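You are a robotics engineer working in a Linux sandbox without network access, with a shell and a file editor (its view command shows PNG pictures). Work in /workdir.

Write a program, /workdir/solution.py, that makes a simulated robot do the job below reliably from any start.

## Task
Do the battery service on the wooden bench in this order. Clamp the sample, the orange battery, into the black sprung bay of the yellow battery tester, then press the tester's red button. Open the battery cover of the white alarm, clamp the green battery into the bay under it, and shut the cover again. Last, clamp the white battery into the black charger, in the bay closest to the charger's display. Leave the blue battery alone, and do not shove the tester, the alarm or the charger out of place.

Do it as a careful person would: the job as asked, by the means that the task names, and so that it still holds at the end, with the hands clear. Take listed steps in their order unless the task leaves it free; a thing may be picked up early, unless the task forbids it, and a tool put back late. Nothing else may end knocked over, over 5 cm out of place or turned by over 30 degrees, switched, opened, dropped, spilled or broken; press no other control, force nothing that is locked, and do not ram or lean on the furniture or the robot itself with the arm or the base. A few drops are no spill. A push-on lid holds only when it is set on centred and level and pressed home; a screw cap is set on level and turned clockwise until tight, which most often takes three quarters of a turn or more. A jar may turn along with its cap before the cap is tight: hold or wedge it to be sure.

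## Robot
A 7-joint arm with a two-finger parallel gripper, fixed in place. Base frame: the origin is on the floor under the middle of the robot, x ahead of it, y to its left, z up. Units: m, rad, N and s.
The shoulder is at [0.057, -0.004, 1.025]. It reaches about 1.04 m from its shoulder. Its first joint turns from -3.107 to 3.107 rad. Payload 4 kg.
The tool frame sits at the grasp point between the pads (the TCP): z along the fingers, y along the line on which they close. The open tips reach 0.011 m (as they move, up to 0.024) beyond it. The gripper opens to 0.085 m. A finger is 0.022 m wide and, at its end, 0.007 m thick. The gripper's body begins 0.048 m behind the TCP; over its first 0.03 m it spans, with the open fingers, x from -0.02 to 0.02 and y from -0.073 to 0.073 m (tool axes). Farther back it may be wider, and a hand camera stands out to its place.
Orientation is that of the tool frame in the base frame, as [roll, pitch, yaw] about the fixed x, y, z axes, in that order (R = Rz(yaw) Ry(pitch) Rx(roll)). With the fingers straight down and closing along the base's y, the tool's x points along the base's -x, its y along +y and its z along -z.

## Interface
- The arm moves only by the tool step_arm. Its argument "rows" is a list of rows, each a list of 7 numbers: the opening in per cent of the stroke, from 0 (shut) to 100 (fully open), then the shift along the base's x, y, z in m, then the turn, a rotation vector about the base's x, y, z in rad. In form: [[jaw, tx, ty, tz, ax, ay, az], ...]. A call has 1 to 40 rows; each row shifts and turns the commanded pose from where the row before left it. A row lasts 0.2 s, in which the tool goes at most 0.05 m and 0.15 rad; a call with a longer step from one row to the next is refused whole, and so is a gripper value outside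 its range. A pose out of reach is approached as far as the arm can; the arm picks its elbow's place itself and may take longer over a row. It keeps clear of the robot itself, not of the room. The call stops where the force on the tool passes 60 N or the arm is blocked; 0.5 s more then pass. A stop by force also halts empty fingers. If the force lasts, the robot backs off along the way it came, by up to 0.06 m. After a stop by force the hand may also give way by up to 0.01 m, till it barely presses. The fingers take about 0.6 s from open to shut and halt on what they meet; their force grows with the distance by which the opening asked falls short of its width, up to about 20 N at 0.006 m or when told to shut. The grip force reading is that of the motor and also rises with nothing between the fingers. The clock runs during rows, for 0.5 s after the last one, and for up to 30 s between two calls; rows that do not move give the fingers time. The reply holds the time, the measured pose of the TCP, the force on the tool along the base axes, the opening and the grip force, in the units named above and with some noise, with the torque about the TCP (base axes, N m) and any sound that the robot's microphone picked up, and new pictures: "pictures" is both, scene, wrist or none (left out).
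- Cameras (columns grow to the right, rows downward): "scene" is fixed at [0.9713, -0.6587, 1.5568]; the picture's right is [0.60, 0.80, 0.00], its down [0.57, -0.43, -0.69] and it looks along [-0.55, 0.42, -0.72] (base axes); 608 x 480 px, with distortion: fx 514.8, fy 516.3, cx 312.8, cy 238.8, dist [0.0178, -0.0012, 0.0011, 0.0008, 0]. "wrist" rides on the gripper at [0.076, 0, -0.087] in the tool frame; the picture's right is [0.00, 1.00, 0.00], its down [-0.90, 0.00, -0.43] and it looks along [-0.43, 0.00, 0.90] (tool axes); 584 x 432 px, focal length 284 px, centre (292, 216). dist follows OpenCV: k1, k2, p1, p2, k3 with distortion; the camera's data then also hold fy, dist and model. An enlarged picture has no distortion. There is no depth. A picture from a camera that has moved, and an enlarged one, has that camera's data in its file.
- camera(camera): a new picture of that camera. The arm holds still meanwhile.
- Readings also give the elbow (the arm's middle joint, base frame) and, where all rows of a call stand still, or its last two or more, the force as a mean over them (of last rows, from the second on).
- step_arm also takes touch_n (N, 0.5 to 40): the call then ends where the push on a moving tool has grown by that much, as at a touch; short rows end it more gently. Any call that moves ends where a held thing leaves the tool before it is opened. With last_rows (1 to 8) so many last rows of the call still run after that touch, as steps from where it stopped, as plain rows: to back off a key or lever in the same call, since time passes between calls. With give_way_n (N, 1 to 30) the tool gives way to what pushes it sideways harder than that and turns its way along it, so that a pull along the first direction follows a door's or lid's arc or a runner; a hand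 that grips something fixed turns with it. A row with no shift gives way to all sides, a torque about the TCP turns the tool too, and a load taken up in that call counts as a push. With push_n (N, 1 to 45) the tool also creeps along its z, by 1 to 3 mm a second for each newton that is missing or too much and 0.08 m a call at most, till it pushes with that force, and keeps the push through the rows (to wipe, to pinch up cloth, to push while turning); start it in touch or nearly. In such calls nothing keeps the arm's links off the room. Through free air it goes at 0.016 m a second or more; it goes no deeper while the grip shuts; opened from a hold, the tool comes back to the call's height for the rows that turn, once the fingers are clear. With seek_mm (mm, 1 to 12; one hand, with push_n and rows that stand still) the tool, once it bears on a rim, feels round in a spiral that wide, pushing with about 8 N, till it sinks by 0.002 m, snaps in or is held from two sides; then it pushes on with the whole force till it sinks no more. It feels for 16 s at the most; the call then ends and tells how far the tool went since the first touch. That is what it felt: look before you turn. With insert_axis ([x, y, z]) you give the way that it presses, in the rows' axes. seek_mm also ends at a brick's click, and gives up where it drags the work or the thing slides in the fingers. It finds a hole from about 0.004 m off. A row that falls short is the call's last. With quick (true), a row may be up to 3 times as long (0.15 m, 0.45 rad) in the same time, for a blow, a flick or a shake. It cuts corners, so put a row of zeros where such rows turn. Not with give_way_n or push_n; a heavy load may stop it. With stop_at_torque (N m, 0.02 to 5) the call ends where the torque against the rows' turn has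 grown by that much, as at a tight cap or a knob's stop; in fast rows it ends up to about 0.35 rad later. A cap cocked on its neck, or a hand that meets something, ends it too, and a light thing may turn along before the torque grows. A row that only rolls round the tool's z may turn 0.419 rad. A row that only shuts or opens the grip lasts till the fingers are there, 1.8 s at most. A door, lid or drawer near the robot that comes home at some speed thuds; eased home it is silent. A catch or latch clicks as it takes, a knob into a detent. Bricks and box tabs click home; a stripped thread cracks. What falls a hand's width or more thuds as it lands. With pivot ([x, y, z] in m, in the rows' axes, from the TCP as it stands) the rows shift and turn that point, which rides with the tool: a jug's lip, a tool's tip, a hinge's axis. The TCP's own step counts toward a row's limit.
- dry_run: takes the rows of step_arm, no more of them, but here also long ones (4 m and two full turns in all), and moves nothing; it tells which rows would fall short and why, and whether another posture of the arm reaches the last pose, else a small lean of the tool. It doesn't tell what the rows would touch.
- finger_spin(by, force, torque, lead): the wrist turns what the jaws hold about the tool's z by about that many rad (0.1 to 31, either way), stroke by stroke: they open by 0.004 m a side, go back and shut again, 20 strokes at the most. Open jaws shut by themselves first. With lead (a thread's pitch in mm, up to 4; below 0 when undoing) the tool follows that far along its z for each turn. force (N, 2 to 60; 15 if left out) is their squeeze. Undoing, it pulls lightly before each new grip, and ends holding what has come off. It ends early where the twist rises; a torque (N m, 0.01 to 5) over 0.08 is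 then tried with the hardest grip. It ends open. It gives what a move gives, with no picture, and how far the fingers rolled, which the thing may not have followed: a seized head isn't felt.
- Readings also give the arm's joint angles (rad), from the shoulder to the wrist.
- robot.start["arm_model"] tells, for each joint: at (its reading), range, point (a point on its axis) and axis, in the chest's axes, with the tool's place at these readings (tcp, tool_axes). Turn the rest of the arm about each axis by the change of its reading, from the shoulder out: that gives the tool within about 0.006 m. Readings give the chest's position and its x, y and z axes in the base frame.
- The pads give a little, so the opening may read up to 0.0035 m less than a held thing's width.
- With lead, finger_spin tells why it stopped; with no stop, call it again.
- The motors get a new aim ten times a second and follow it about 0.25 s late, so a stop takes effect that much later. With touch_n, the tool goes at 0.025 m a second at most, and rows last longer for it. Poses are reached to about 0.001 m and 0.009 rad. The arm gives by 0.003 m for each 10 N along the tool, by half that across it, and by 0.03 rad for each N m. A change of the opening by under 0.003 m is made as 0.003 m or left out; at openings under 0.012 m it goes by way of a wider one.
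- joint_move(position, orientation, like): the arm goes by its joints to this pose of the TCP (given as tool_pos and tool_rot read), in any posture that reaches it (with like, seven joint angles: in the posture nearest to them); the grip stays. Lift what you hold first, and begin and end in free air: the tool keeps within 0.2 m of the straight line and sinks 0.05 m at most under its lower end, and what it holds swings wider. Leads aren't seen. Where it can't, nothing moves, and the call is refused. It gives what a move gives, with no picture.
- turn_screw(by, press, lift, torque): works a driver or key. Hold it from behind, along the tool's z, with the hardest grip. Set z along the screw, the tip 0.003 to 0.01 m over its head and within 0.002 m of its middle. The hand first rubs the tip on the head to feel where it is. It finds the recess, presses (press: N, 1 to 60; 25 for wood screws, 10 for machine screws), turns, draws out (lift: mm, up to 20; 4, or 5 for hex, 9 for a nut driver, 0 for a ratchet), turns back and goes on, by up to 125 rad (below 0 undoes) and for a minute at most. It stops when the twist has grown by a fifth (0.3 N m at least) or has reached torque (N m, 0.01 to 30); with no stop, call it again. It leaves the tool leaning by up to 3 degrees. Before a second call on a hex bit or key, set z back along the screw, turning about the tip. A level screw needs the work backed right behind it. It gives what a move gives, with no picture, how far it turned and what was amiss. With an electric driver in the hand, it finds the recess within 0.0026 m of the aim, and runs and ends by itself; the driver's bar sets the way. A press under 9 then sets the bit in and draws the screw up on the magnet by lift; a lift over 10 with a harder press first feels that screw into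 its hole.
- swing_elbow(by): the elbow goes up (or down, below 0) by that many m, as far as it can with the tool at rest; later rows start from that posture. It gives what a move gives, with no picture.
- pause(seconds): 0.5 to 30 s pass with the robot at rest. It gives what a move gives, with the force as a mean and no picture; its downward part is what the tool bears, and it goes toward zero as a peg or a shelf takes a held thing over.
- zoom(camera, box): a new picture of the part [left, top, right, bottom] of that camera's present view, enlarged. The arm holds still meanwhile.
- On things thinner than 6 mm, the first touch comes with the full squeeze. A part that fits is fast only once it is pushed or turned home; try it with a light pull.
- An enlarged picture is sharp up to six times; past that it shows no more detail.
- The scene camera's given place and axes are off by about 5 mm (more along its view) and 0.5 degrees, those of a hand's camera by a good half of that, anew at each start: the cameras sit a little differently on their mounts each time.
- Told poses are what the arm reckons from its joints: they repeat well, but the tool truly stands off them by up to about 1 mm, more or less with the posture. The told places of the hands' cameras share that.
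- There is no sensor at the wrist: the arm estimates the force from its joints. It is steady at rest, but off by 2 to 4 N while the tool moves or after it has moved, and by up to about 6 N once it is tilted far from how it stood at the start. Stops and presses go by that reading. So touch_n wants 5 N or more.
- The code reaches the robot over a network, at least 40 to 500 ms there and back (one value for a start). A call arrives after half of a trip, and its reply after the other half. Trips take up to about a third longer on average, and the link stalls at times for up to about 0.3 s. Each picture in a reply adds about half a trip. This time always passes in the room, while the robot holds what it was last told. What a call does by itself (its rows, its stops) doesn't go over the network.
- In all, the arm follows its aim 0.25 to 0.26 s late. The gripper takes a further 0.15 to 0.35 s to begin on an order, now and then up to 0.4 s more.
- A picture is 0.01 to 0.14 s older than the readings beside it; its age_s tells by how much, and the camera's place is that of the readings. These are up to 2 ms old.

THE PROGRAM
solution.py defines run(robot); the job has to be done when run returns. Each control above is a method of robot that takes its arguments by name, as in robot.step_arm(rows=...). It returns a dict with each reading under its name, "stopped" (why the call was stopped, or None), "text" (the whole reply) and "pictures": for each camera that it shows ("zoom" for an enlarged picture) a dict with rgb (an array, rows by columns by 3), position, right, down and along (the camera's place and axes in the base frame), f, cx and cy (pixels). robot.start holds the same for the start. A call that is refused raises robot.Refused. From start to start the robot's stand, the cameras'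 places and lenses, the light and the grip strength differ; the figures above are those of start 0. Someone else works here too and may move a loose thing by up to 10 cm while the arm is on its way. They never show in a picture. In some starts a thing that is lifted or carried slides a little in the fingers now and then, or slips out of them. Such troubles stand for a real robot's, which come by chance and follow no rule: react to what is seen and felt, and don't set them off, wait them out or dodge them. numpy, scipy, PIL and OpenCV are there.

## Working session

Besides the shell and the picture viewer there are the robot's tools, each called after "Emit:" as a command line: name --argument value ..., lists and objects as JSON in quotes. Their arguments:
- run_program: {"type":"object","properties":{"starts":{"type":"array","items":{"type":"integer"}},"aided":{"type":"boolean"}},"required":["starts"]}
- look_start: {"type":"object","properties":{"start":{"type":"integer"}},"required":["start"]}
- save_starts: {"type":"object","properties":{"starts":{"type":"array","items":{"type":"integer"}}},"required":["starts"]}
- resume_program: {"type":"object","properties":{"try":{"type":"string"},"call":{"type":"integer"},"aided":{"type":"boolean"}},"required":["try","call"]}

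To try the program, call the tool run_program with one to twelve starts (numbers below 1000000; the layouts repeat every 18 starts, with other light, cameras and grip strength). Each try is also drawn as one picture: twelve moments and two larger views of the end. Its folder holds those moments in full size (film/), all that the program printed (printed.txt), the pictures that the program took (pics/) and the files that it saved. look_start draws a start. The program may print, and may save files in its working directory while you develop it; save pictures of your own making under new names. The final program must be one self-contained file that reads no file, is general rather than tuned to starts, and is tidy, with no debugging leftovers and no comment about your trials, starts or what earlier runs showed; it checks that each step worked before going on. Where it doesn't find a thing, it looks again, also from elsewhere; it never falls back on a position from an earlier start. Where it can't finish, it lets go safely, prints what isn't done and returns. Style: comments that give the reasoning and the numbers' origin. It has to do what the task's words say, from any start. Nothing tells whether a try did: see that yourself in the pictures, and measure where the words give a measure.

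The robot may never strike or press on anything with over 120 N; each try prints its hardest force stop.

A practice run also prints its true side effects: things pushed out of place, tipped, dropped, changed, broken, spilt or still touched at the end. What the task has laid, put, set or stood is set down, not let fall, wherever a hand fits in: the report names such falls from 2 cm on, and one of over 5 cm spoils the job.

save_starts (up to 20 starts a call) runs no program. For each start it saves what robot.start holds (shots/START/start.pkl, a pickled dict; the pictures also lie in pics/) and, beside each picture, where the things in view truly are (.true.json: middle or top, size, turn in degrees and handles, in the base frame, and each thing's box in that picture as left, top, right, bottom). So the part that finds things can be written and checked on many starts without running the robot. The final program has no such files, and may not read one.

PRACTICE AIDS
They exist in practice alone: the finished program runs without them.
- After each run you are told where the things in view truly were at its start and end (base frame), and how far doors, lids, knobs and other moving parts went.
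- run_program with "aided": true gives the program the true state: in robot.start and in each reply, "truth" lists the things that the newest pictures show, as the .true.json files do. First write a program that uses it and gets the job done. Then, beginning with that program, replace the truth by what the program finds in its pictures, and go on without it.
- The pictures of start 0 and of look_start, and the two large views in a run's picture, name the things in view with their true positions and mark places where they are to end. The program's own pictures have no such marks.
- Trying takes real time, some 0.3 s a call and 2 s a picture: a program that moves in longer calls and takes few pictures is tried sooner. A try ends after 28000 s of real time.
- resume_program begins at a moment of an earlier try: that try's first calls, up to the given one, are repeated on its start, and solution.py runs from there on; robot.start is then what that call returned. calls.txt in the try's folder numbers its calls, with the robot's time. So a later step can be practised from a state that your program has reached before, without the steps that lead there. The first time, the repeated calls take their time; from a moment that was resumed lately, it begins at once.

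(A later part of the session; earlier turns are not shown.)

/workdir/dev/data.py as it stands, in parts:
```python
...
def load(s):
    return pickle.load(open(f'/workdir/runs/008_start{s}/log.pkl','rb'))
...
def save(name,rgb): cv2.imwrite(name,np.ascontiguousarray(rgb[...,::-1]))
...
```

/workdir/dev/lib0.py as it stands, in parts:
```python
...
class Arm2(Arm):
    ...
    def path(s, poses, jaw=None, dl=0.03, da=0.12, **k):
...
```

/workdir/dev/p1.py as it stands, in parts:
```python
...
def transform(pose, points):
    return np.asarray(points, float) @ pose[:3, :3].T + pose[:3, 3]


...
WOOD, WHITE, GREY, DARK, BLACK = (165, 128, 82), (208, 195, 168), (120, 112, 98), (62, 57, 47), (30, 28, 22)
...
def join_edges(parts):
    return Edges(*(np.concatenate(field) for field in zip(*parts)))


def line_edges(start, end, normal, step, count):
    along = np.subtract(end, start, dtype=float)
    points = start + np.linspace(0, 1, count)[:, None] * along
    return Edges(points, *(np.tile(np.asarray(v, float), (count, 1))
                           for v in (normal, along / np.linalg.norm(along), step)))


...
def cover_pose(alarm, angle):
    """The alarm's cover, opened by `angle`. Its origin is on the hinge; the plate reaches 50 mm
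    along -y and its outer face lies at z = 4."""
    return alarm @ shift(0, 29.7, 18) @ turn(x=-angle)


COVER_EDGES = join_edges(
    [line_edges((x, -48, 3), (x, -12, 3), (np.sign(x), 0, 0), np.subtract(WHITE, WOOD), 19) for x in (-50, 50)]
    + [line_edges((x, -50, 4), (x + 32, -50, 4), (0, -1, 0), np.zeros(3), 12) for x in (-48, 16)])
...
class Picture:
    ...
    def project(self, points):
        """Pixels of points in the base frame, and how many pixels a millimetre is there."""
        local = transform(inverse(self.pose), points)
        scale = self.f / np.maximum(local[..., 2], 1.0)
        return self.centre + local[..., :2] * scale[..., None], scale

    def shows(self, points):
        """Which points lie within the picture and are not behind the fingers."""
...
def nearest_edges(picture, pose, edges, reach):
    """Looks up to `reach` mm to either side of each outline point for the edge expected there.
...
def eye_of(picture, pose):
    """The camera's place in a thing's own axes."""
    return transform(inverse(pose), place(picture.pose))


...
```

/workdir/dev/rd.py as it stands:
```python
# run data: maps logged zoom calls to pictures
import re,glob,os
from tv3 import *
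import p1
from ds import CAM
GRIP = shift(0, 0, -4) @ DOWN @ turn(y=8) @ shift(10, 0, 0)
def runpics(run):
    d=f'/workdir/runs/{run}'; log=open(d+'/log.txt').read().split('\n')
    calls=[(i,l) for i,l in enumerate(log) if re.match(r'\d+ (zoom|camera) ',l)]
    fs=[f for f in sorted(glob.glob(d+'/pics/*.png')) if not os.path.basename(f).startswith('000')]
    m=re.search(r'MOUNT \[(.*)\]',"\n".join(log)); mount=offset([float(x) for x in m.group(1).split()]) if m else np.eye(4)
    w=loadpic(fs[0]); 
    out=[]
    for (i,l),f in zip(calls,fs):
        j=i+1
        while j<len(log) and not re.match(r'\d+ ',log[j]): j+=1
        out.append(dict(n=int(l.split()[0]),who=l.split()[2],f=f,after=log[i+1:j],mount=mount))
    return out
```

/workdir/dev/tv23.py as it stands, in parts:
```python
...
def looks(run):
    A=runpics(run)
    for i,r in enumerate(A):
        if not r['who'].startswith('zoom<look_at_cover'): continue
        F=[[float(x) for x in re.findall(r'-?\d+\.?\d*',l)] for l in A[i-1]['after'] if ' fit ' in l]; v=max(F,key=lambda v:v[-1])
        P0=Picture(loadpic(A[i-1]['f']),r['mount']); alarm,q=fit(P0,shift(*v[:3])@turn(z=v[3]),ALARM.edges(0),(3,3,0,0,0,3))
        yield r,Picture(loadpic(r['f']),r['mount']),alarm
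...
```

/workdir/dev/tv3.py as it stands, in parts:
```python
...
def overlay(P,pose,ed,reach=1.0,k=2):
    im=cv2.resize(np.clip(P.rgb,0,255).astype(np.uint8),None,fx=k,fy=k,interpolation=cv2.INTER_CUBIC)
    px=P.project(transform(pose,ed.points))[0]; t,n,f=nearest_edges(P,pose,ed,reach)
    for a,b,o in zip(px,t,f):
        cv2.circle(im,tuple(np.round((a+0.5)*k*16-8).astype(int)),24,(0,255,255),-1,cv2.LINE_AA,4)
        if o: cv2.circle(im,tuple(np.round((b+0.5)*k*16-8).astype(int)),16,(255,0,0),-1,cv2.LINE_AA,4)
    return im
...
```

```bash
cd /workdir/dev; cat p3.py
```

```text
# ------------------------------------------------------------------------------ the job

class Service:
    """The steps of the job. Each looks at or feels its result, and starts over if that is wrong."""

    # A cell in the tips' frame. It is held 10 mm towards its minus end, slanted, and with the tips
    # only 4 mm under its axis, so that they stay over a bay's walls while the plus end goes down.
    GRIP = shift(0, 0, -4) @ DOWN @ turn(y=8) @ shift(10, 0, 0)
    # A cell in a bay's frame: laid in with its minus end on top of the spring, and pressed home.
    LAID, SEATED = shift(0, 0, 12.8) @ turn(y=11), shift(0, 0, Cell.RADIUS)
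    # Heights of the tips over the bench in travel; a held cell hangs 8 mm lower. The tab of the
    # alarm's cover stands 43 mm high when that is shut, and 82 mm when it is open.
    LOW, HIGH = 55.0, 95.0
    FORCES = (14, 26, 40)  # N; the last is what the stiffest catch or switch may take
    TRIES = 8

    def __init__(self, robot):
        self.arm = Arm(robot)
        self.eyes = Eyes(robot, self.arm)
        self.open_alarm = None  # the alarm's pose while its cover stands open
        self.taken_from = None  # the tips' pose at which the last cell was lifted off the bench

    def prepare(self):
        arm = self.arm
        height = max(arm.tips[2, 3] - arm.shoulder[2], 100)
        arm.unwind([shift(*arm.shoulder) @ turn(z=bearing) @ shift(radius, 0, height) @ DOWN
                    for bearing in (0, -25, 25, -50) for radius in (380, 450)])
        self.eyes.calibrate()
        self.eyes.survey([ALARM, CHARGER, ORANGE_CELL, GREEN_CELL, WHITE_CELL])

    def clearance(self, goal):
        """How high to travel to a pose: low, so that a cell that slips out does not fall far,
        unless the open cover may be in the way."""
        if self.open_alarm is not None:
            to_alarm = inverse(self.open_alarm)
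            way = np.linspace(place(to_alarm @ self.arm.tips), place(to_alarm @ goal), 30)
            if np.any((abs(way[:, 0]) < 130) & (way[:, 1] > 12) & (way[:, 1] < 120)):
                return self.eyes.bench + self.HIGH
        return self.eyes.bench + self.LOW

    # -------------------------------------------------------------------------- cells

    def kept(self, cell):
        """Whether the cell is still held. If it has slipped out, it will be looked for where it fell."""
        if not self.arm.carrying() and self.arm.slipped is not None:
            self.eyes.expect(cell, self.arm.slipped)
        return self.arm.carrying()

    def grasp(self, cell, tips):
        """Lowers the open fingers round a cell until they touch what it lies on, and takes it.
        Gives how much higher than at `tips` it lay, or None if the cell is not held."""
        arm = self.arm
        arm.settle(shift(0, 0, 16) @ tips)
        arm.go(shift(0, 0, 2) @ tips, touch=6)
        arm.go(shift(0, 0, -14) @ tips, pace=1, touch=6)
        rise = arm.tips[2, 3] - tips[2, 3] + 1.7  # the grip leaves 1.7 mm of air under the fingers
        if rise < 4.5:  # else a finger has landed on top of something
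            arm.settle(shift(0, 0, rise) @ tips)
            arm.grip(0)
        arm.rise(40)
        return rise if self.kept(cell) else None

    def pick(self, cell):
        """Takes a cell off the bench, after a last look from just above in case it was moved."""
        arm, eyes = self.arm, self.eyes
        pose = eyes.find(cell, 45, eyes.bench + self.HIGH)
        arm.grip(22)
        arm.go(shift(0, 0, 18) @ pose @ inverse(self.GRIP), touch=8)
        found = eyes.measure(cell, pose, hand=False)
        if found is None or not alike(found, pose, 8):
            return False
        self.taken_from = found @ inverse(self.GRIP)
        rise = self.grasp(cell, self.taken_from)
        if rise is not None:
            eyes.level(rise)
        return rise is not None

    def put_back(self):
        """Sets the held cell down where it was taken from."""
        arm = self.arm
        arm.travel(shift(0, 0, 30) @ self.taken_from, self.clearance(self.taken_from))
        arm.rise(-45, pace=1.5, touch=6)
        arm.grip(22)
        arm.rise(40)

    def in_hand(self, cell):
        """The held cell's pose in the tips' frame, or None if it no longer sits as it was taken.
        The pads leave it free to slide along its axis; only its plus half shows past them."""
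        guess = self.arm.tips @ self.GRIP
        picture = self.eyes.zoom(place(guess), 75, hand=False)
        starts = [self.arm.tips @ self.GRIP @ shift(x, 0, 0) for x in range(-9, 10, 3)]
        pose, share = best(fit(picture, start, cell.edges(eye_of(picture, start), ANY, 6), (3, 0, 0, 0, 0, 0), (2, 1, 0.7))
                           for start in starts)
        return inverse(self.arm.tips) @ pose if share >= 0.55 else None

    def rolled(self, tips, cell_pose, device):
        """Rolls the tips' pose about the cell's axis: away from the alarm's open cover, and as far
        as the arm's reach needs."""
        if device is ALARM:
            tips = cell_pose @ turn(x=6) @ inverse(cell_pose) @ tips
        up = shift(0, 0, 22)
        return inverse(up) @ self.arm.lean(up @ tips, place(up @ cell_pose), cell_pose[:3, 0])

    def lay(self, cell, device):
        """Lays the held cell into the bay: plus end down on the floor and forward against its
        contact, which leaves the minus end just inside the end wall, on top of the spring."""
        arm, eyes = self.arm, self.eyes
        bay = eyes.find(device, 30, self.clearance(eyes.seen[device]))
        if not self.kept(cell):
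            return False
        grip = self.in_hand(cell)
        if grip is None:
            self.put_back()
            return False

        def slanted(nub, tilt):
            """The tips' pose that holds the cell's plus end at x = `nub`, just over the floor."""
            pose = bay @ shift(nub, 0, 7.5) @ turn(y=tilt) @ shift(-Cell.LENGTH / 2, 0, 0)
            return self.rolled(pose @ inverse(grip), pose, device)

        def over_walls(tips):
            """Whether the fingers' ends clear the side walls, 8 mm high and 10 mm off the middle."""
            x, y = np.meshgrid((-10, 10), np.r_[np.linspace(-14, -7, 15), np.linspace(7, 14, 15)])
            ends = transform(inverse(bay) @ tips, np.stack([x, y, 0 * x], -1))
            return ends[abs(ends[..., 1]) < 10.5][:, 2].min() > 8.8

        tilt = next((t for t in range(13, 22) if over_walls(slanted(26, t))), 22)
        entry = slanted(22.5, max(tilt, 16))
        arm.go(shift(0, 0, 22) @ entry)
        arm.settle(shift(0, 0, 9) @ entry)
        arm.go(entry, pace=1.5, touch=6)
        early = max(0, arm.tips[2, 3] - entry[2, 3])
        if not self.kept(cell) or early > 4:  # it has met something other than the bay's floor
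            arm.rise(35, pace=6)
            return False
        # The contact is at x = 25.3; the last millimetre makes sure that the cell gets there.
        arm.follow([shift(0, 0, early) @ pose for pose in (slanted(25.5, max(tilt, 16)), slanted(26.5, tilt))], pace=1)
        arm.grip(17.5)
        arm.go(arm.tips @ shift(0, 0, -30), pace=6)
        return True

    def in_bay(self, cell, device, expected):
        """The bay's pose, and the cell's pose in it or None if it is not to be seen there."""
        eyes = self.eyes
        for aside in (0, 25, -25):
            bay = eyes.find(device, 45, eyes.bench + self.LOW, aside)
            picture = eyes.zoom(transform(bay, (0, 0, 10)), 70)
            edges = cell.edges(eye_of(picture, bay @ expected), ANY)
            pose, share = best(fit(picture, bay @ shift(x, 0, 0) @ expected, edges, (2, 2, 0, 0, 0, 3), (2, 1.2, 0.7))
                               for x in (0, -3, -6))
            if share >= 0.6 and cell.has_label(picture, pose):
                return bay, inverse(bay) @ pose
        return bay, None

    @staticmethod
    def lies_true(lie):
        """Between the walls of the bay. Further back the cell rests on the end wall, where no push seats it."""
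        return lie is not None and lie[0, 3] > -1.0 and abs(lie[1, 3]) < 2.3 and abs(heading(lie)) < 4

    def stands_proud(self, tips):
        """Presses firmly on the cell, and tells whether the tips then stop short of this pose, which
        they reach on a seated cell. Caught on the spring it stands 4 to 9 mm higher."""
        arm = self.arm
        arm.settle(shift(0, 0, 13) @ tips)
        arm.rise(-35, pace=1, touch=18)
        height = arm.tips[2, 3] - tips[2, 3]
        if height < -3.5:  # the fingers have slid round the cell; they must not draw it out
            gap = arm.asked
            arm.grip(18)
            arm.rise(13 - height, pace=5)
            arm.grip(gap)
        else:
            arm.rise(13 - height, pace=5)
        return height > 1.3

    def press_in(self, bay, device):
        """Presses the cell down past the spring until both its halves lie on the floor."""
        arm = self.arm
        halves = [self.rolled(centre @ shift(0, 0, 6.8) @ DOWN, centre, device)
                  for centre in (bay @ shift(x, 0, Cell.RADIUS) for x in (-9, 9))]
        # A narrow gap between the fingers cradles the cell. A leaning hand needs more of it to get
        # its push over the cell's axis; in an upright one the cell would pry a wide gap open.
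        arm.grip(3 + np.degrees(np.arccos(min(1, -halves[0][2, 2]))) / 6)
        arm.go(shift(0, 0, 24) @ halves[0])
        for depth in (5, 10, 15, None):  # the arm gives, so each mm aimed too deep pushes with 2 to 3 N
            tips = next(filter(self.stands_proud, halves), None)
            if tips is None or depth is None:
                break
            # The cell's rim can lock on the knee of the spring, where no straight push moves it.
            # Rocking from side to side on the way down slides it off.
            path = [shift(*(2 * (-1) ** i * bay[:3, 1])) @ shift(0, 0, z) @ tips
                    for i, z in enumerate(np.arange(5, -depth - 1, -2.5))]
            if not arm.follow([shift(0, 0, 7) @ tips, *path, shift(0, 0, -depth) @ tips, shift(0, 0, 13) @ tips],
                              pace=1.5, touch=40):
                arm.rise(12, pace=5)
        arm.rise(20)
        return tips is None

    def fit_cell(self, cell, device):
        lie = None
        for _ in range(self.TRIES):
            if lie is None:
                if not ((self.arm.carrying() or self.pick(cell)) and self.lay(cell, device)):
                    continue
                bay, lie = self.in_bay(cell, device, self.LAID)
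            elif not self.lies_true(lie):
                # Opened just wider than the cell, the fingers touch down on the side walls.
                tips = self.rolled(bay @ lie @ inverse(self.GRIP), bay @ lie, device)
                self.arm.grip(18)
                self.arm.go(shift(0, 0, 30) @ tips)
                self.grasp(cell, tips)
                bay, lie = (bay, None) if self.arm.carrying() else self.in_bay(cell, device, self.LAID)
            if self.lies_true(lie):
                seated = self.press_in(bay, device)
                bay, lie = self.in_bay(cell, device, self.SEATED if seated else self.LAID)
                if seated and lie is not None:
                    return
        raise Trouble(f"the {cell.name} could not be seated in the {device.name}")

    # -------------------------------------------------------------------------- the button

    def press_button(self):
        """Presses harder and harder, without lifting in between, until the button clicks."""
        arm, eyes = self.arm, self.eyes
        for _ in range(3):
            tips = arm.lean(eyes.find(TESTER, 45, eyes.bench + self.LOW) @ shift(*TESTER_BUTTON[:3]) @ DOWN)
            arm.grip(0)
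            arm.go(shift(0, 0, 25) @ tips)
            arm.settle(shift(0, 0, 4) @ tips)
            for force in self.FORCES:
                arm.rise(-25, pace=1, touch=force)
                clicked = arm.clicked
                if clicked:
                    break
            arm.rise(40, pace=8)
            if clicked or arm.clicked:
                return
        raise Trouble("the red button did not click")

    # -------------------------------------------------------------------------- the cover

    def look_at_cover(self):
        """The alarm's pose and the cover's angle. That reads up to 5 degrees low; wide open is 105."""
        eyes = self.eyes
        alarm = eyes.find(ALARM, 60, eyes.bench + self.HIGH, aside=90, point=(0, 5, 35))
        angle = cover_angle(eyes.zoom(transform(alarm, (0, 10, 35)), 125), alarm)
        self.open_alarm = alarm if angle > 3 else None
        return alarm, angle

    def at_cover(self, alarm, angle, point, pitch, corner):
        """Tips facing the hinge, with their upper (+1) or lower (-1) corner on a point of the cover."""
        point = transform(cover_pose(alarm, angle), point)
        pose = shift(*point) @ turn(z=heading(alarm) + 90) @ DOWN @ turn(y=pitch) @ shift(-11 * corner, 0, 0)
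        return self.arm.lean(pose, point, alarm[:3, 0])

    def lift_cover(self, alarm, angle):
        """Pinches the tab on the cover's edge and turns with it about the hinge, out of the catch.
        The hand goes from 50 degrees of pitch to upright; any further and its camera would lead."""
        arm = self.arm
        start = 0 if angle < 3 else angle + 3
        # The tab gives about 3 mm in the pads on the way; a path drawn in by that leaves the alarm in place.
        path = [self.at_cover(alarm @ shift(0, -3 * (a - start) / 50, 0), a, (0, -46.7, 6), 50 - a, -1)
                for a in np.linspace(start, 50, 21)]
        arm.grip(36)
        arm.go(shift(0, 0, 35) @ path[0])
        arm.settle(shift(0, 0, 12) @ path[0])
        if arm.go(path[0], touch=6) or np.linalg.norm(place(arm.tips) - place(path[0])) < 3:
            arm.grip(0)
            if arm.opening > 5:  # the tab is between the fingers
                arm.follow(path[1:])
            arm.grip(36)
        arm.rise(25)

    def push_cover(self, alarm, angle):
        """Reaches under the half-open cover with shut fingers and pushes it back to its stop."""
        arm = self.arm
        path = [self.at_cover(alarm, a, (0, -43, 0), 50, 1) for a in np.linspace(max(32, angle - 6), 106, 15)]
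        arm.grip(0)
        arm.follow([shift(0, 0, 35) @ path[0] @ shift(0, 0, -35), path[0] @ shift(0, 0, -35)])
        arm.follow(path, touch=8)
        arm.go(arm.tips @ shift(0, 0, -40))

    def open_cover(self):
        for _ in range(self.TRIES):
            alarm, angle = self.look_at_cover()
            if angle >= 95:
                return
            if angle < 36:  # too little room under it for the fingers
                self.lift_cover(alarm, angle)
            else:
                self.push_cover(alarm, angle)
        raise Trouble("the cover does not open")

    def swing_cover(self, alarm):
        """Draws the cover forward from behind and down, the fingers to either side of its tab."""
        arm = self.arm
        path = [self.at_cover(alarm, a, (0, -52, 4), 10, -1) @ shift(0, 0, 9) for a in range(115, 79, -5)]
        path += [self.at_cover(alarm, a, (0, -43, 4), 10, -1) for a in range(75, 9, -5)]
        arm.grip(36)
        arm.go(shift(0, 0, 25) @ path[0])
        arm.follow(path, touch=8)
        arm.rise(30)

    def latch_cover(self, alarm):
        """Presses on the tab until the catch clicks, or until the hardest push finds it home."""
        arm = self.arm
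        tips = self.at_cover(alarm, 0, (0, -46.7, 13), 0, 0)
        arm.grip(0)
        arm.go(shift(0, 0, 30) @ tips)
        for force in self.FORCES:
            arm.rise(-60, pace=1.5, touch=force)
            if arm.clicked:
                break
        latched = arm.clicked or abs(arm.tips[2, 3] - tips[2, 3]) < 1.5
        arm.rise(30, pace=8)
        return latched

    def shut_cover(self):
        latched = False
        for _ in range(self.TRIES):
            alarm, angle = self.look_at_cover()
            if latched and angle < 3:
                return
            if angle > 22:
                self.swing_cover(alarm)
            else:
                latched = self.latch_cover(alarm)
        raise Trouble("the cover does not shut")

    def withdraw(self):
        """Sets down whatever is still held and takes the hand up, clear of everything."""
        if self.arm.carrying() and self.taken_from is not None:
            self.put_back()
        if self.eyes.bench is not None:
            self.arm.go(self.arm.lean(shift(0, 0, max(0, self.eyes.bench + 160 - self.arm.tips[2, 3])) @ self.arm.tips))
        self.arm.grip(Arm.STROKE)


def run(robot):
    service = Service(robot)
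    steps = [
        ("find the things on the bench", service.prepare),
        ("clamp the orange battery into the tester", lambda: service.fit_cell(ORANGE_CELL, TESTER)),
        ("press the tester's red button", service.press_button),
        ("open the alarm's battery cover", service.open_cover),
        ("clamp the green battery into the alarm", lambda: service.fit_cell(GREEN_CELL, ALARM)),
        ("shut the alarm's battery cover", service.shut_cover),
        ("clamp the white battery into the charger", lambda: service.fit_cell(WHITE_CELL, CHARGER)),
    ]
    try:
        while steps:
            steps[0][1]()
            steps.pop(0)
        print("The battery service is done.")
    except (Trouble, robot.Refused) as trouble:
        print(f"Stopped, because {trouble}. Not done: " + "; ".join(text for text, _ in steps) + ".")
    service.withdraw()
```

```bash
cd /workdir/dev; cat tv23.py; echo ------; cat dbg.py; echo ------; cat mont.py; echo -----; cat odd.py; ls /workdir; ls /workdir/* -d | head -50
```

```text
from rd import *
import sys
def supports(P,alarm):
    out=[]
    for a in range(-2,110):
        pose=cover_pose(alarm,a); t,_,f=nearest_edges(P,pose,COVER_EDGES,1.5); px,sc=P.project(transform(pose,COVER_EDGES.points))
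        f&=P.shows(transform(pose,COVER_EDGES.points)); out.append(np.mean(f*np.exp(-(np.linalg.norm(t-px,axis=1)/sc)**2)))
    return np.array(out)
def looks(run):
    A=runpics(run)
    for i,r in enumerate(A):
        if not r['who'].startswith('zoom<look_at_cover'): continue
        F=[[float(x) for x in re.findall(r'-?\d+\.?\d*',l)] for l in A[i-1]['after'] if ' fit ' in l]; v=max(F,key=lambda v:v[-1])
        P0=Picture(loadpic(A[i-1]['f']),r['mount']); alarm,q=fit(P0,shift(*v[:3])@turn(z=v[3]),ALARM.edges(0),(3,3,0,0,0,3))
        yield r,Picture(loadpic(r['f']),r['mount']),alarm
if __name__=='__main__':
    out=[]
    for r,P,alarm in looks('022_start250014'):
        s=supports(P,alarm); a=int(np.argmax(s))-2; o=s.copy(); o[max(0,a+2-8):a+2+9]=0
        print(r['n'],[x for x in r['after'] if '@cover' in x],a,s.max().round(2),'second',int(np.argmax(o))-2,o.max().round(2))
        out.append(cv2.resize(overlay(P,cover_pose(alarm,a),COVER_EDGES,1.5),None,fx=.45,fy=.45,interpolation=cv2.INTER_AREA))
    save('/tmp/a.png',np.vstack([np.hstack(out[:3]),np.hstack(out[4:7])]))
------


# ================= development hooks (never part of the final program)
import pickle as _pk, time as _time, sys as _sys
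np.set_printoptions(precision=1, suppress=True, linewidth=200)
_LOG = open('log.txt', 'w')
def L(*a): print(*a, file=_LOG); _LOG.flush()
class Spy:
    def __init__(s, robot):
        s.r = robot; s.start = robot.start; s.Refused = robot.Refused; s.n = 0; s.truth = {}; s.cells = []; s.take(robot.start)
    def take(s, r):
        if r.get('truth') is not None and r.get('pictures'):
            s.cells = [t for t in r['truth'] if t['name'] == 'rechargeable battery']
            s.truth.update({t['name']: t for t in r['truth']})
    def __getattr__(s, name):
        f = getattr(s.r, name)
        def call(**k):
            s.n += 1
            fr = _sys._getframe(1); st = []
            while fr and len(st) < 4: st.append(fr.f_code.co_name); fr = fr.f_back
            try: r = f(**k)
            except s.Refused as e:
                L(s.n, name, 'REFUSED', str(e)[:150]); raise
            s.take(r)
            if name in ('zoom', 'camera'): L(s.n, name, '<'.join(st)); return r
            s.last = r
            t = [l for l in r['text'].split('\n') if l.split(':')[0] not in ('clock','tool_pos','tool_rot','force','torque','gripper_width','finger_force','joint angles','elbow','chest position','chest axes') and not l.startswith('joints allow')]
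            tip = np.array(r['tool_pos']) * 1000 + 24.5 * Rotation.from_euler('xyz', r['tool_rot']).as_matrix()[:, 2]
            L(s.n, '<'.join(x for x in st if x not in ('follow', 'go')), f"t{r['clock']:.0f}", tip, 'F', np.array(r['force']), f"w{r['gripper_width']*1000:.1f}", 'q', np.array(r['joint angles'])[[2, 3, 5, 6]], f"e{r['elbow'][2]:.2f}", ' | '.join(t)[:170])
            return r
        return call
_BAY = {'tester': 'battery tester bay', 'alarm': 'alarm battery bay', 'charger': 'charger front bay'}
def six(m): return np.r_[m[:3, 3], Rotation.from_matrix(m[:3, :3]).as_rotvec(degrees=True)]
_fit, _search, _identify = fit, search, Eyes.identify
def fit(*a, **k):
    p, q = _fit(*a, **k)
    if _sys._getframe(1).f_code.co_name not in ('cover_angle', '<listcomp>x'): L('      fit', place(p), round(heading(p), 1), round(q, 2))
    return p, q
def search(thing, *a, **k):
    r = _search(thing, *a, **k)
    if _sys._getframe(1).f_code.co_name != 'find_bench': L('      search', thing.name, [(round(l, 2), *place(p).round().tolist(), round(heading(p))) for l, p in r])
    return r
def _id(self, thing, *a, **k):
    p = _identify(self, thing, *a, **k); r = self.robot
    if p is not None:
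        if isinstance(thing, Cell) and r.cells:
            t = min(r.cells, key=lambda t: np.linalg.norm(np.array(t['centre']) * 1000 - place(p)))
            L('      ERR', thing.name, place(p) - np.array(t['centre']) * 1000, round(wrap(heading(p) - t['yaw'] - 90), 1))
        elif _BAY.get(thing.name) in r.truth:
            t = r.truth[_BAY[thing.name]]; L('      ERR', thing.name, place(p) - np.array(t['top']) * 1000, round(wrap(heading(p) - t['yaw']), 1))
    return p
Eyes.identify = _id
def tcell(robot, near, frame=None):
    if not robot.cells: return None
    t = min(robot.cells, key=lambda t: np.linalg.norm(np.array(t['centre']) * 1000 - near))
    c = np.array(t['centre']) * 1000
    return (c if frame is None else transform(inverse(frame), c)), t['yaw'], t.get('tilt')
def tbay(robot, dev):
    t = robot.truth.get(_BAY[dev.name])
    return None if t is None else shift(*np.array(t['top']) * 1000) @ turn(z=t['yaw'])
def _wrap(name, show):
    f = getattr(Service, name)
    def g(self, *a, **k):
        r = f(self, *a, **k); L('@' + show(self, r, *a)); return r
    setattr(Service, name, g)
def _f(v): return ' '.join(f'{x:.1f}' for x in np.ravel(v))
def _tc(s, near, frame):
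    t = tcell(s.eyes.robot, near, frame)
    return '' if t is None else f' T({" ".join(f"{x:.0f}" for x in t[0])} t{t[2]})'
_wrap('prepare', lambda s, r: 'MOUNT [' + ' '.join(f'{x:.3f}' for x in six(s.eyes.mount)) + f'] {s.eyes.bench:.1f}')
_wrap('pick', lambda s, r, c: f'PICK {c.name[:3]} {r}')
_wrap('put_back', lambda s, r: 'PUTBACK')
_wrap('in_hand', lambda s, r, c: 'hand ' + ('NONE' if r is None else _f((inverse(s.GRIP) @ r)[0, 3])) + f' q{_last[0]:.2f}' + _tc(s, place(s.arm.tips), s.arm.tips @ s.GRIP))
_wrap('lay', lambda s, r, c, d: f'lay {r}')
_wrap('in_bay', lambda s, r, c, d, e: 'bay ' + ('NONE' if r[1] is None else _f([*r[1][:2, 3], heading(r[1])])) + f' q{_last[0]:.2f}' + _tc(s, place(r[0]), tbay(s.eyes.robot, d)))
_wrap('press_in', lambda s, r, b, d: f'seated {r}')
_wrap('press_button', lambda s, r: 'BUTTON')
_wrap('look_at_cover', lambda s, r: f"cover {r[1]}" + (f" T{s.eyes.robot.truth['alarm battery cover'].get('now')}" if 'alarm battery cover' in s.eyes.robot.truth else ''))
_wrap('latch_cover', lambda s, r, a: f'latch {r}')
_last, _best, _rise, _grip = [0], best, Arm.rise, Arm.grip
def best(fits):
    r = _best(fits); _last[0] = r[1]; return r
def _r(self, h, **k):
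    r = _rise(self, h, **k); fr = _sys._getframe(1); v = fr.f_locals
    if 'touch' in k and 'tips' in v: L(f"@{k['touch']}N {self.tips[2, 3] - v['tips'][2, 3]:.1f}" + ('c' if self.clicked else '') )
    if fr.f_code.co_name == 'grasp': L(f"@touch {v['rise']:.1f}")
    return r
Arm.rise = _r
_run = run
def run(robot):
    _run(Spy(robot))
------
import sys
from PIL import Image, ImageDraw
out=sys.argv[1]; cols=int(sys.argv[2]); fs=sys.argv[3:]
ims=[Image.open(f).convert('RGB') for f in fs]
w=max(i.size[0] for i in ims); h=max(i.size[1] for i in ims)
M=Image.new('RGB',(w*cols,h*((len(ims)+cols-1)//cols)))
for i,im in enumerate(ims):
    M.paste(im,(w*(i%cols),h*(i//cols)))
    ImageDraw.Draw(M).text((w*(i%cols)+3,h*(i//cols)+3),'/'.join(fs[i].split('/')[-3:]),fill=(0,255,255))
M.save(out)
-----
# prints only what is out of the ordinary in a run
import re,sys,glob
for d in sorted(glob.glob(f'/workdir/runs/{sys.argv[1]}_start*')):
    L=open(d+'/log.txt').read().split('\n'); A=[l[1:] for l in L if l.startswith('@')]; o=[]
    for a in A:
        v=[float(x) for x in re.findall(r'-?\d+\.?\d*',a)]
        if 'False' in a or 'NONE' in a or a.startswith(('PUT','RES','DROP')): o.append(a)
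        elif a.startswith('hand') and (abs(v[0])>1.5 or v[1]<0.7): o.append(a)
        elif a.startswith('bay') and (v[0]<-0.7 or abs(v[1])>1.7 or abs(v[2])>2.5 or v[3]<0.72): o.append(a)
        elif a.startswith('touch') and abs(v[0])>1.3: o.append(a)
        elif a.startswith('18N') and not -1.7<v[1]<0.5: o.append(a)
        elif a.startswith('40N'): o.append(a)
    o+=[l[:12]+l[-60:] for l in L if re.search('thud|passed its|REFUSED|out of reach|blocked',l)]
    print(d.split('_')[-1],sum(bool(re.match(r'\d',l)) for l in L),'cov',*[a.split()[1] for a in A if a.startswith('cover')],'|','; '.join(o),'|',open(d+'/printed.txt').read()[-200:].strip().replace('The battery service is ',''))
__pycache__
dev
pics
runs
shots
solution.py
start0
/workdir/__pycache__
/workdir/dev
/workdir/pics
/workdir/runs
/workdir/shots
/workdir/solution.py
/workdir/start0
```

```bash
cd /workdir/dev; cat rd.py; ls ../runs | awk -F_ '{print $1}' | sort | uniq -c | tail -12; cat > tv24.py <<'E'
from tv23 import *
import pickle,glob,os
D=[]
for d in sorted(glob.glob('/workdir/runs/02[012]_start*')):
    run=os.path.basename(d)
    try:
        for k,(r,P,alarm) in enumerate(looks(run)):
            lab=[x for x in r['after'] if '@cover' in x]
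            P.rgb=P.rgb.astype(np.uint8); P.slopes=None
            D.append((run,k,lab,P,alarm))
    except Exception as e: print(run,e)
pickle.dump(D,open('/tmp/cov.pkl','wb')); print(len(D))
E
python tv24.py
```

```text
# run data: maps logged zoom calls to pictures
import re,glob,os
from tv3 import *
import p1
from ds import CAM
GRIP = shift(0, 0, -4) @ DOWN @ turn(y=8) @ shift(10, 0, 0)
def runpics(run):
    d=f'/workdir/runs/{run}'; log=open(d+'/log.txt').read().split('\n')
    calls=[(i,l) for i,l in enumerate(log) if re.match(r'\d+ (zoom|camera) ',l)]
    fs=[f for f in sorted(glob.glob(d+'/pics/*.png')) if not os.path.basename(f).startswith('000')]
    m=re.search(r'MOUNT \[(.*)\]',"\n".join(log)); mount=offset([float(x) for x in m.group(1).split()]) if m else np.eye(4)
    w=loadpic(fs[0]); 
    out=[]
    for (i,l),f in zip(calls,fs):
        j=i+1
        while j<len(log) and not re.match(r'\d+ ',log[j]): j+=1
        out.append(dict(n=int(l.split()[0]),who=l.split()[2],f=f,after=log[i+1:j],mount=mount))
    return out
      1 011
      1 012
      2 013
      4 014
      6 015
      1 016
      1 017
      1 018
      1 019
      5 020
      6 021
     12 022
139
```

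```bash
cd /workdir/dev; cat > tv25.py <<'E'
from tv23 import *
import pickle
D=pickle.load(open('/tmp/cov.pkl','rb'))
def revive(P):
    P.rgb=P.rgb.astype(np.float32); sm=cv2.GaussianBlur(P.rgb,(0,0),0.8); P.slopes=[cv2.Sobel(sm,-1,dx,1-dx)/8 for dx in (1,0)]
    return P
if __name__=='__main__':
    out=[]
    for run,k,lab,P,alarm in D:
        if k==2 and len(out)<6 and run.startswith('022'):
            revive(P); print(run,lab,P.rgb.shape)
            out.append(cv2.resize(overlay(P,cover_pose(alarm,105),COVER_EDGES,1.5),None,fx=.62,fy=.62,interpolation=cv2.INTER_AREA))
    save('/tmp/a.png',np.vstack([np.hstack(out[:3]),np.hstack(out[3:6])]))
E
python tv25.py
```

```text
022_start1008 ['@cover 101'] (432, 584, 3)
022_start130011 ['@cover 100'] (432, 584, 3)
022_start23005 ['@cover 101'] (432, 584, 3)
022_start250014 ['@cover -2'] (432, 584, 3)
022_start345678 ['@cover 103'] (432, 584, 3)
022_start47112 ['@cover 103'] (432, 584, 3)
```

View /tmp/a.png

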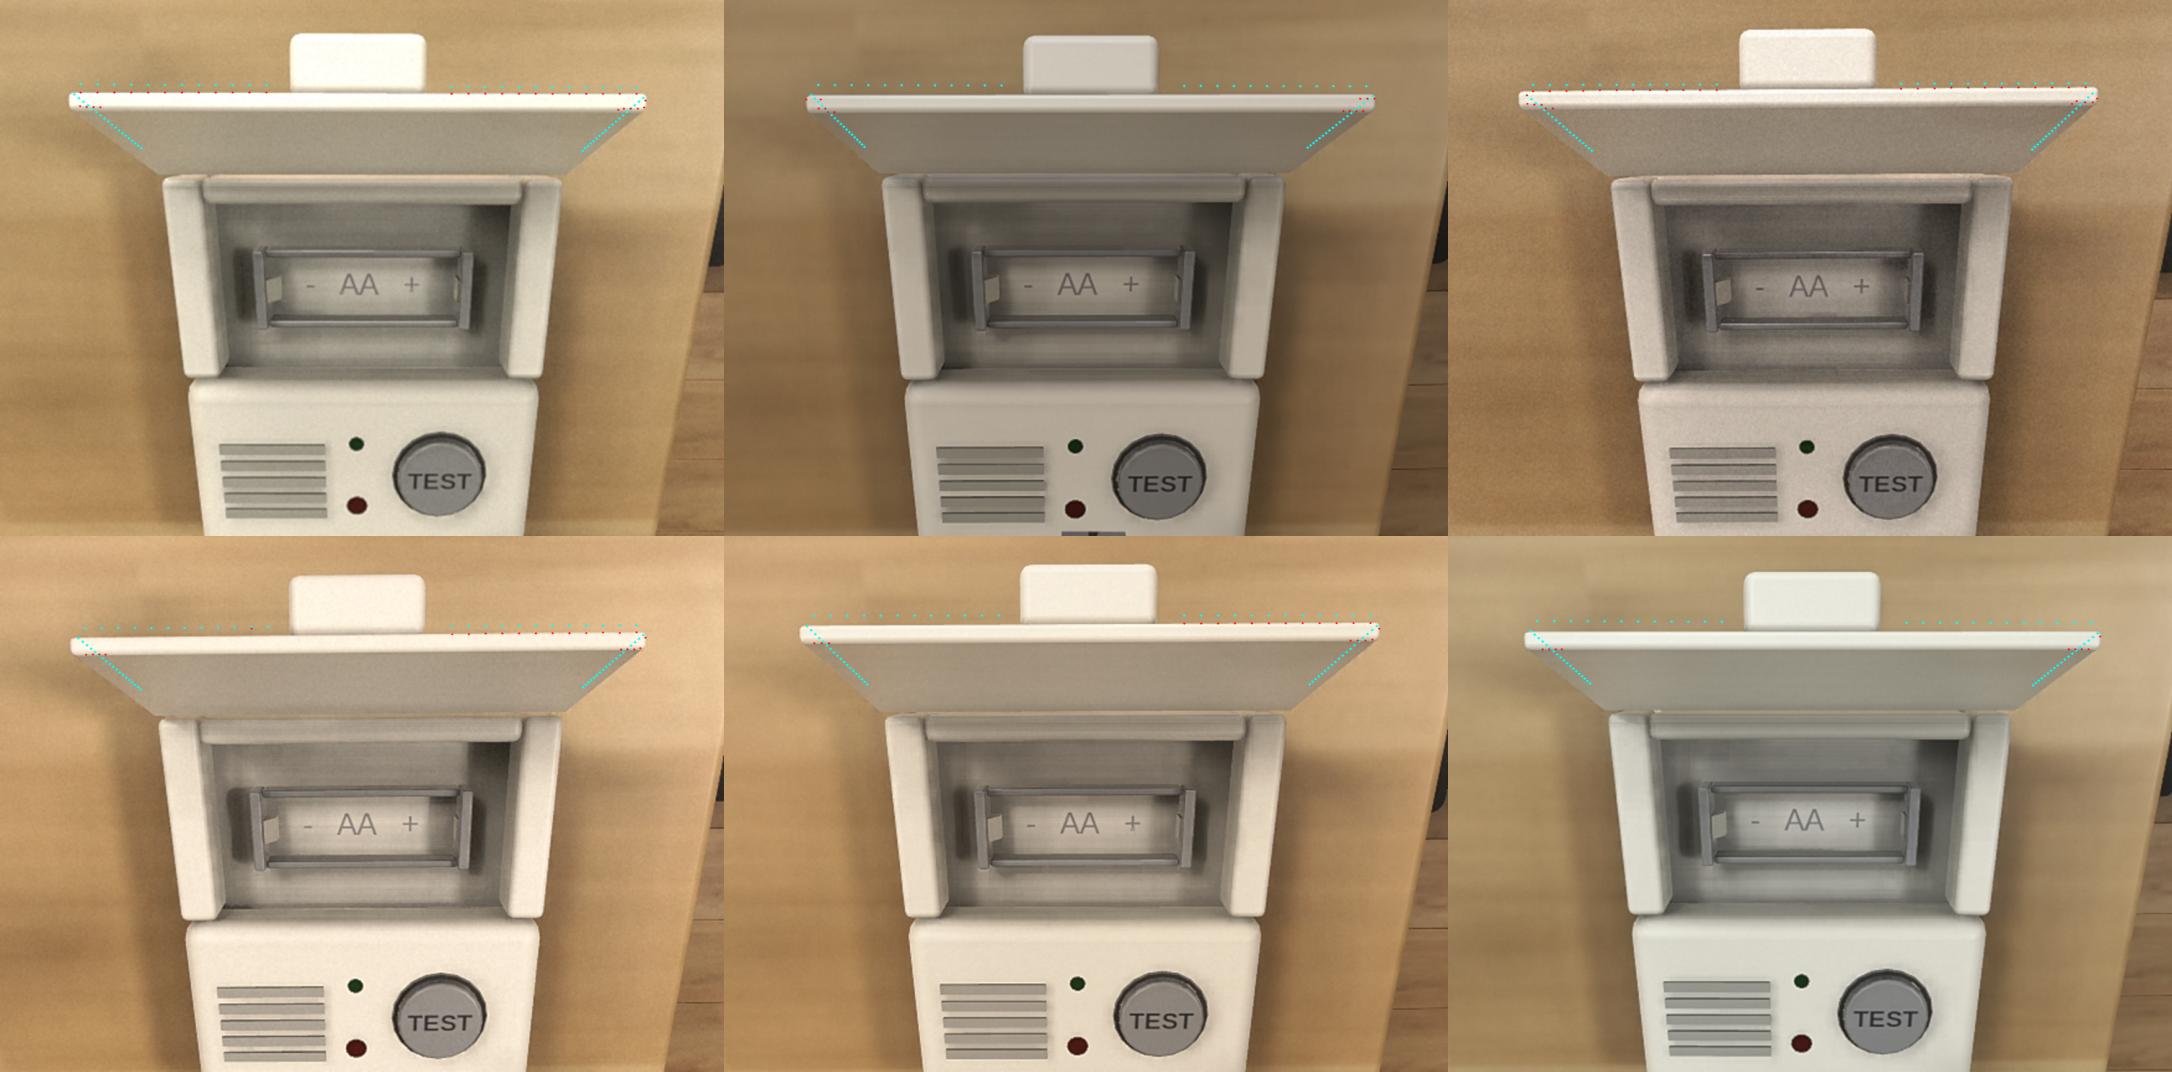

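```bash
cd /workdir/dev; cat > tv26.py <<'E'
from tv25 import *
from multiprocessing import Pool
Z=np.zeros(3); WW=np.subtract(WHITE,WOOD)
def M(top=4,bot=0,tab=13,tw=11.5,y=-50,sidez=3,sides=19,bottom=True,tabs=True):
    p=[line_edges((x,-48,sidez),(x,-12,sidez),(np.sign(x),0,0),WW,sides) for x in (-50,50)] if sides else []
    p+=[line_edges((x,y,top),(x+32,y,top),(0,-1,0),Z,12) for x in (-48,16)]
    if bottom: p+=[line_edges((-48,y,bot),(48,y,bot),(0,-1,0),Z,24)]
    if tabs:
        p+=[line_edges((-10,y,tab),(10,y,tab),(0,-1,0),Z,10)]+[line_edges((x,y,6),(x,y,12),(np.sign(x),0,0),Z,6) for x in (-tw,tw)]
    return join_edges(p)
def sup(P,alarm,E,reach=1.5):
    out=[]
    for a in range(-2,110):
        pose=cover_pose(alarm,a); t,_,f=nearest_edges(P,pose,E,reach); px,sc=P.project(transform(pose,E.points))
        f&=P.shows(transform(pose,E.points)); out.append(np.mean(f*np.exp(-(np.linalg.norm(t-px,axis=1)/sc)**2)))
    return np.array(out)
if __name__=='__main__':
    out=[]
    E=M()
    for run,k,lab,P,alarm in D:
        if run in('022_start250014','022_start130011') and len(out)<12:
            revive(P); s=sup(P,alarm,E); a=int(np.argmax(s))-2; o=s.copy(); o[max(0,a+2-8):a+2+9]=0
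            print(run,lab,a,s.max().round(2),np.argmax(o)-2,o.max().round(2))
            if k in (0,1,2) or (k==4 and run[-1]=='1'): out.append(cv2.resize(overlay(P,cover_pose(alarm,a),E,1.5),None,fx=.62,fy=.62,interpolation=cv2.INTER_AREA))
    save('/tmp/a.png',np.vstack([np.hstack(out[:3]),np.hstack(out[3:6])]))
E
python tv26.py
```

```text
022_start130011 ['@cover -1'] -1 0.7 26 0.49
022_start130011 ['@cover 43'] 44 0.77 16 0.48
022_start130011 ['@cover 100'] 17 0.55 104 0.52
022_start130011 ['@cover 103'] 17 0.53 104 0.5
022_start130011 ['@cover 13'] 13 0.79 22 0.41
022_start130011 ['@cover -1'] -1 0.7 26 0.49
022_start250014 ['@cover 0'] 0 0.74 30 0.45
022_start250014 ['@cover 39'] 45 0.73 17 0.51
022_start250014 ['@cover -2'] 17 0.52 104 0.5
022_start250014 ['@cover 100'] 19 0.51 104 0.5
022_start250014 ['@cover 100'] 20 0.52 104 0.52
022_start250014 ['@cover 11'] 14 0.78 23 0.4
022_start250014 ['@cover 0'] 1 0.7 10 0.41
```

View /tmp/a.png

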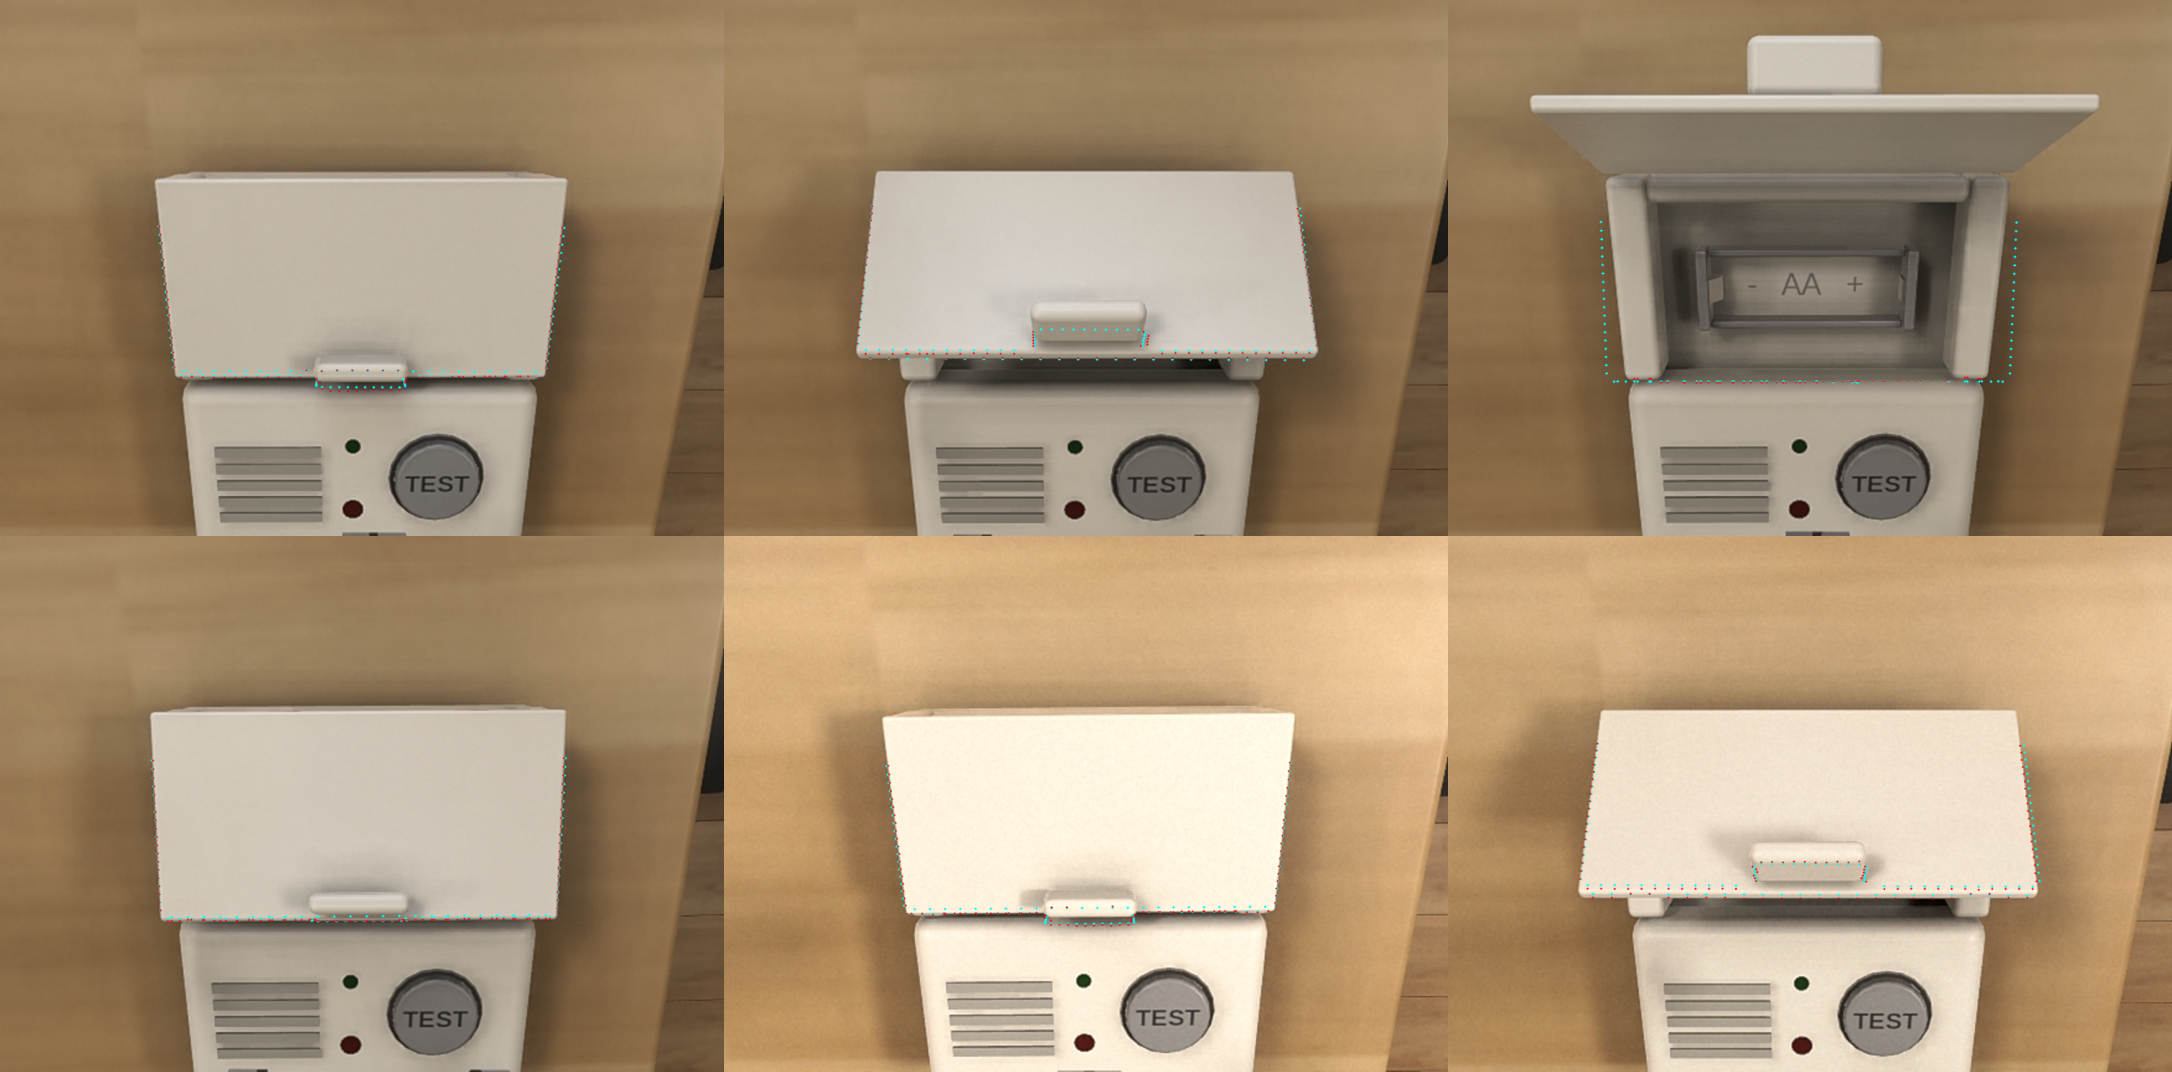

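```bash
cd /workdir/dev; cat > tv27.py <<'E'
from tv25 import *
from multiprocessing import Pool
import sys
Z=np.zeros(3); WW=np.subtract(WHITE,WOOD)
OUT=COVER_EDGES
def RIM(tab=13,tw=11.5,top=4):
    return join_edges([line_edges((x,-50,top),(x+32,-50,top),(0,0,1),WW,12) for x in (-48,16)]
        +[line_edges((-10,-50,tab),(10,-50,tab),(0,0,1),WW,10)]
        +[line_edges((x,-50,6),(x,-50,12),(np.sign(x),0,0),WW,6) for x in (-tw,tw)])
def sup(P,alarm,I):
    out=[]
    for a in range(-2,110):
        pose=cover_pose(alarm,a); E=OUT if eye_of(P,pose)[2]>4 else I
        t,_,f=nearest_edges(P,pose,E,1.5); px,sc=P.project(transform(pose,E.points))
        f&=P.shows(transform(pose,E.points)); out.append(np.mean(f*np.exp(-(np.linalg.norm(t-px,axis=1)/sc)**2)))
    return np.array(out)
def one(i):
    run,k,lab,P,alarm=D[i]; revive(P); s=sup(P,alarm,I); a=int(np.argmax(s))-2; o=s.copy(); o[max(0,a+2-10):a+2+11]=0
    return run,k,lab,a,s.max(),int(np.argmax(o))-2,o.max()
I=RIM(*[float(x) for x in sys.argv[1:]])
if __name__=='__main__':
    with Pool(8) as p: R=p.map(one,range(len(D)))
    for lo,hi in((-3,5),(5,25),(25,70),(70,120)):
        g=[r for r in R if lo<=r[3]<hi]
        print(lo,hi,len(g),'ang',min(r[3] for r in g),max(r[3] for r in g),'sup min/med %.2f %.2f'%(min(r[4] for r in g),np.median([r[4] for r in g])),'second max %.2f'%max(r[6] for r in g),'margin min %.2f'%min(r[4]-r[6] for r in g))
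    for r in R:
        if r[4]-r[6]<0.25 or abs(int(r[2][0].split()[1])-r[3])>7: print(r)
    out=[]
    for r,(run,k,lab,P,alarm) in zip(R,D):
        if r[3]>90 and k==2 and len(out)<4 and run.startswith('022'):
            revive(P); out.append(overlay(P,cover_pose(alarm,r[3]),I,1.5)[:300])
    save('/tmp/a.png',np.vstack([np.hstack(out[:2]),np.hstack(out[2:4])]))
E
python tv27.py
```

```text
-3 5 46 ang -2 0 sup min/med 0.79 0.91 second max 0.33 margin min 0.48
5 25 23 ang 9 13 sup min/med 0.75 0.89 second max 0.37 margin min 0.52
25 70 23 ang 40 49 sup min/med 0.73 0.84 second max 0.31 margin min 0.42
70 120 47 ang 103 104 sup min/med 0.76 0.88 second max 0.45 margin min 0.37
('022_start250014', 2, ['@cover -2'], 104, np.float64(0.8051986145975423), -2, np.float64(0.33420242362041075))
```

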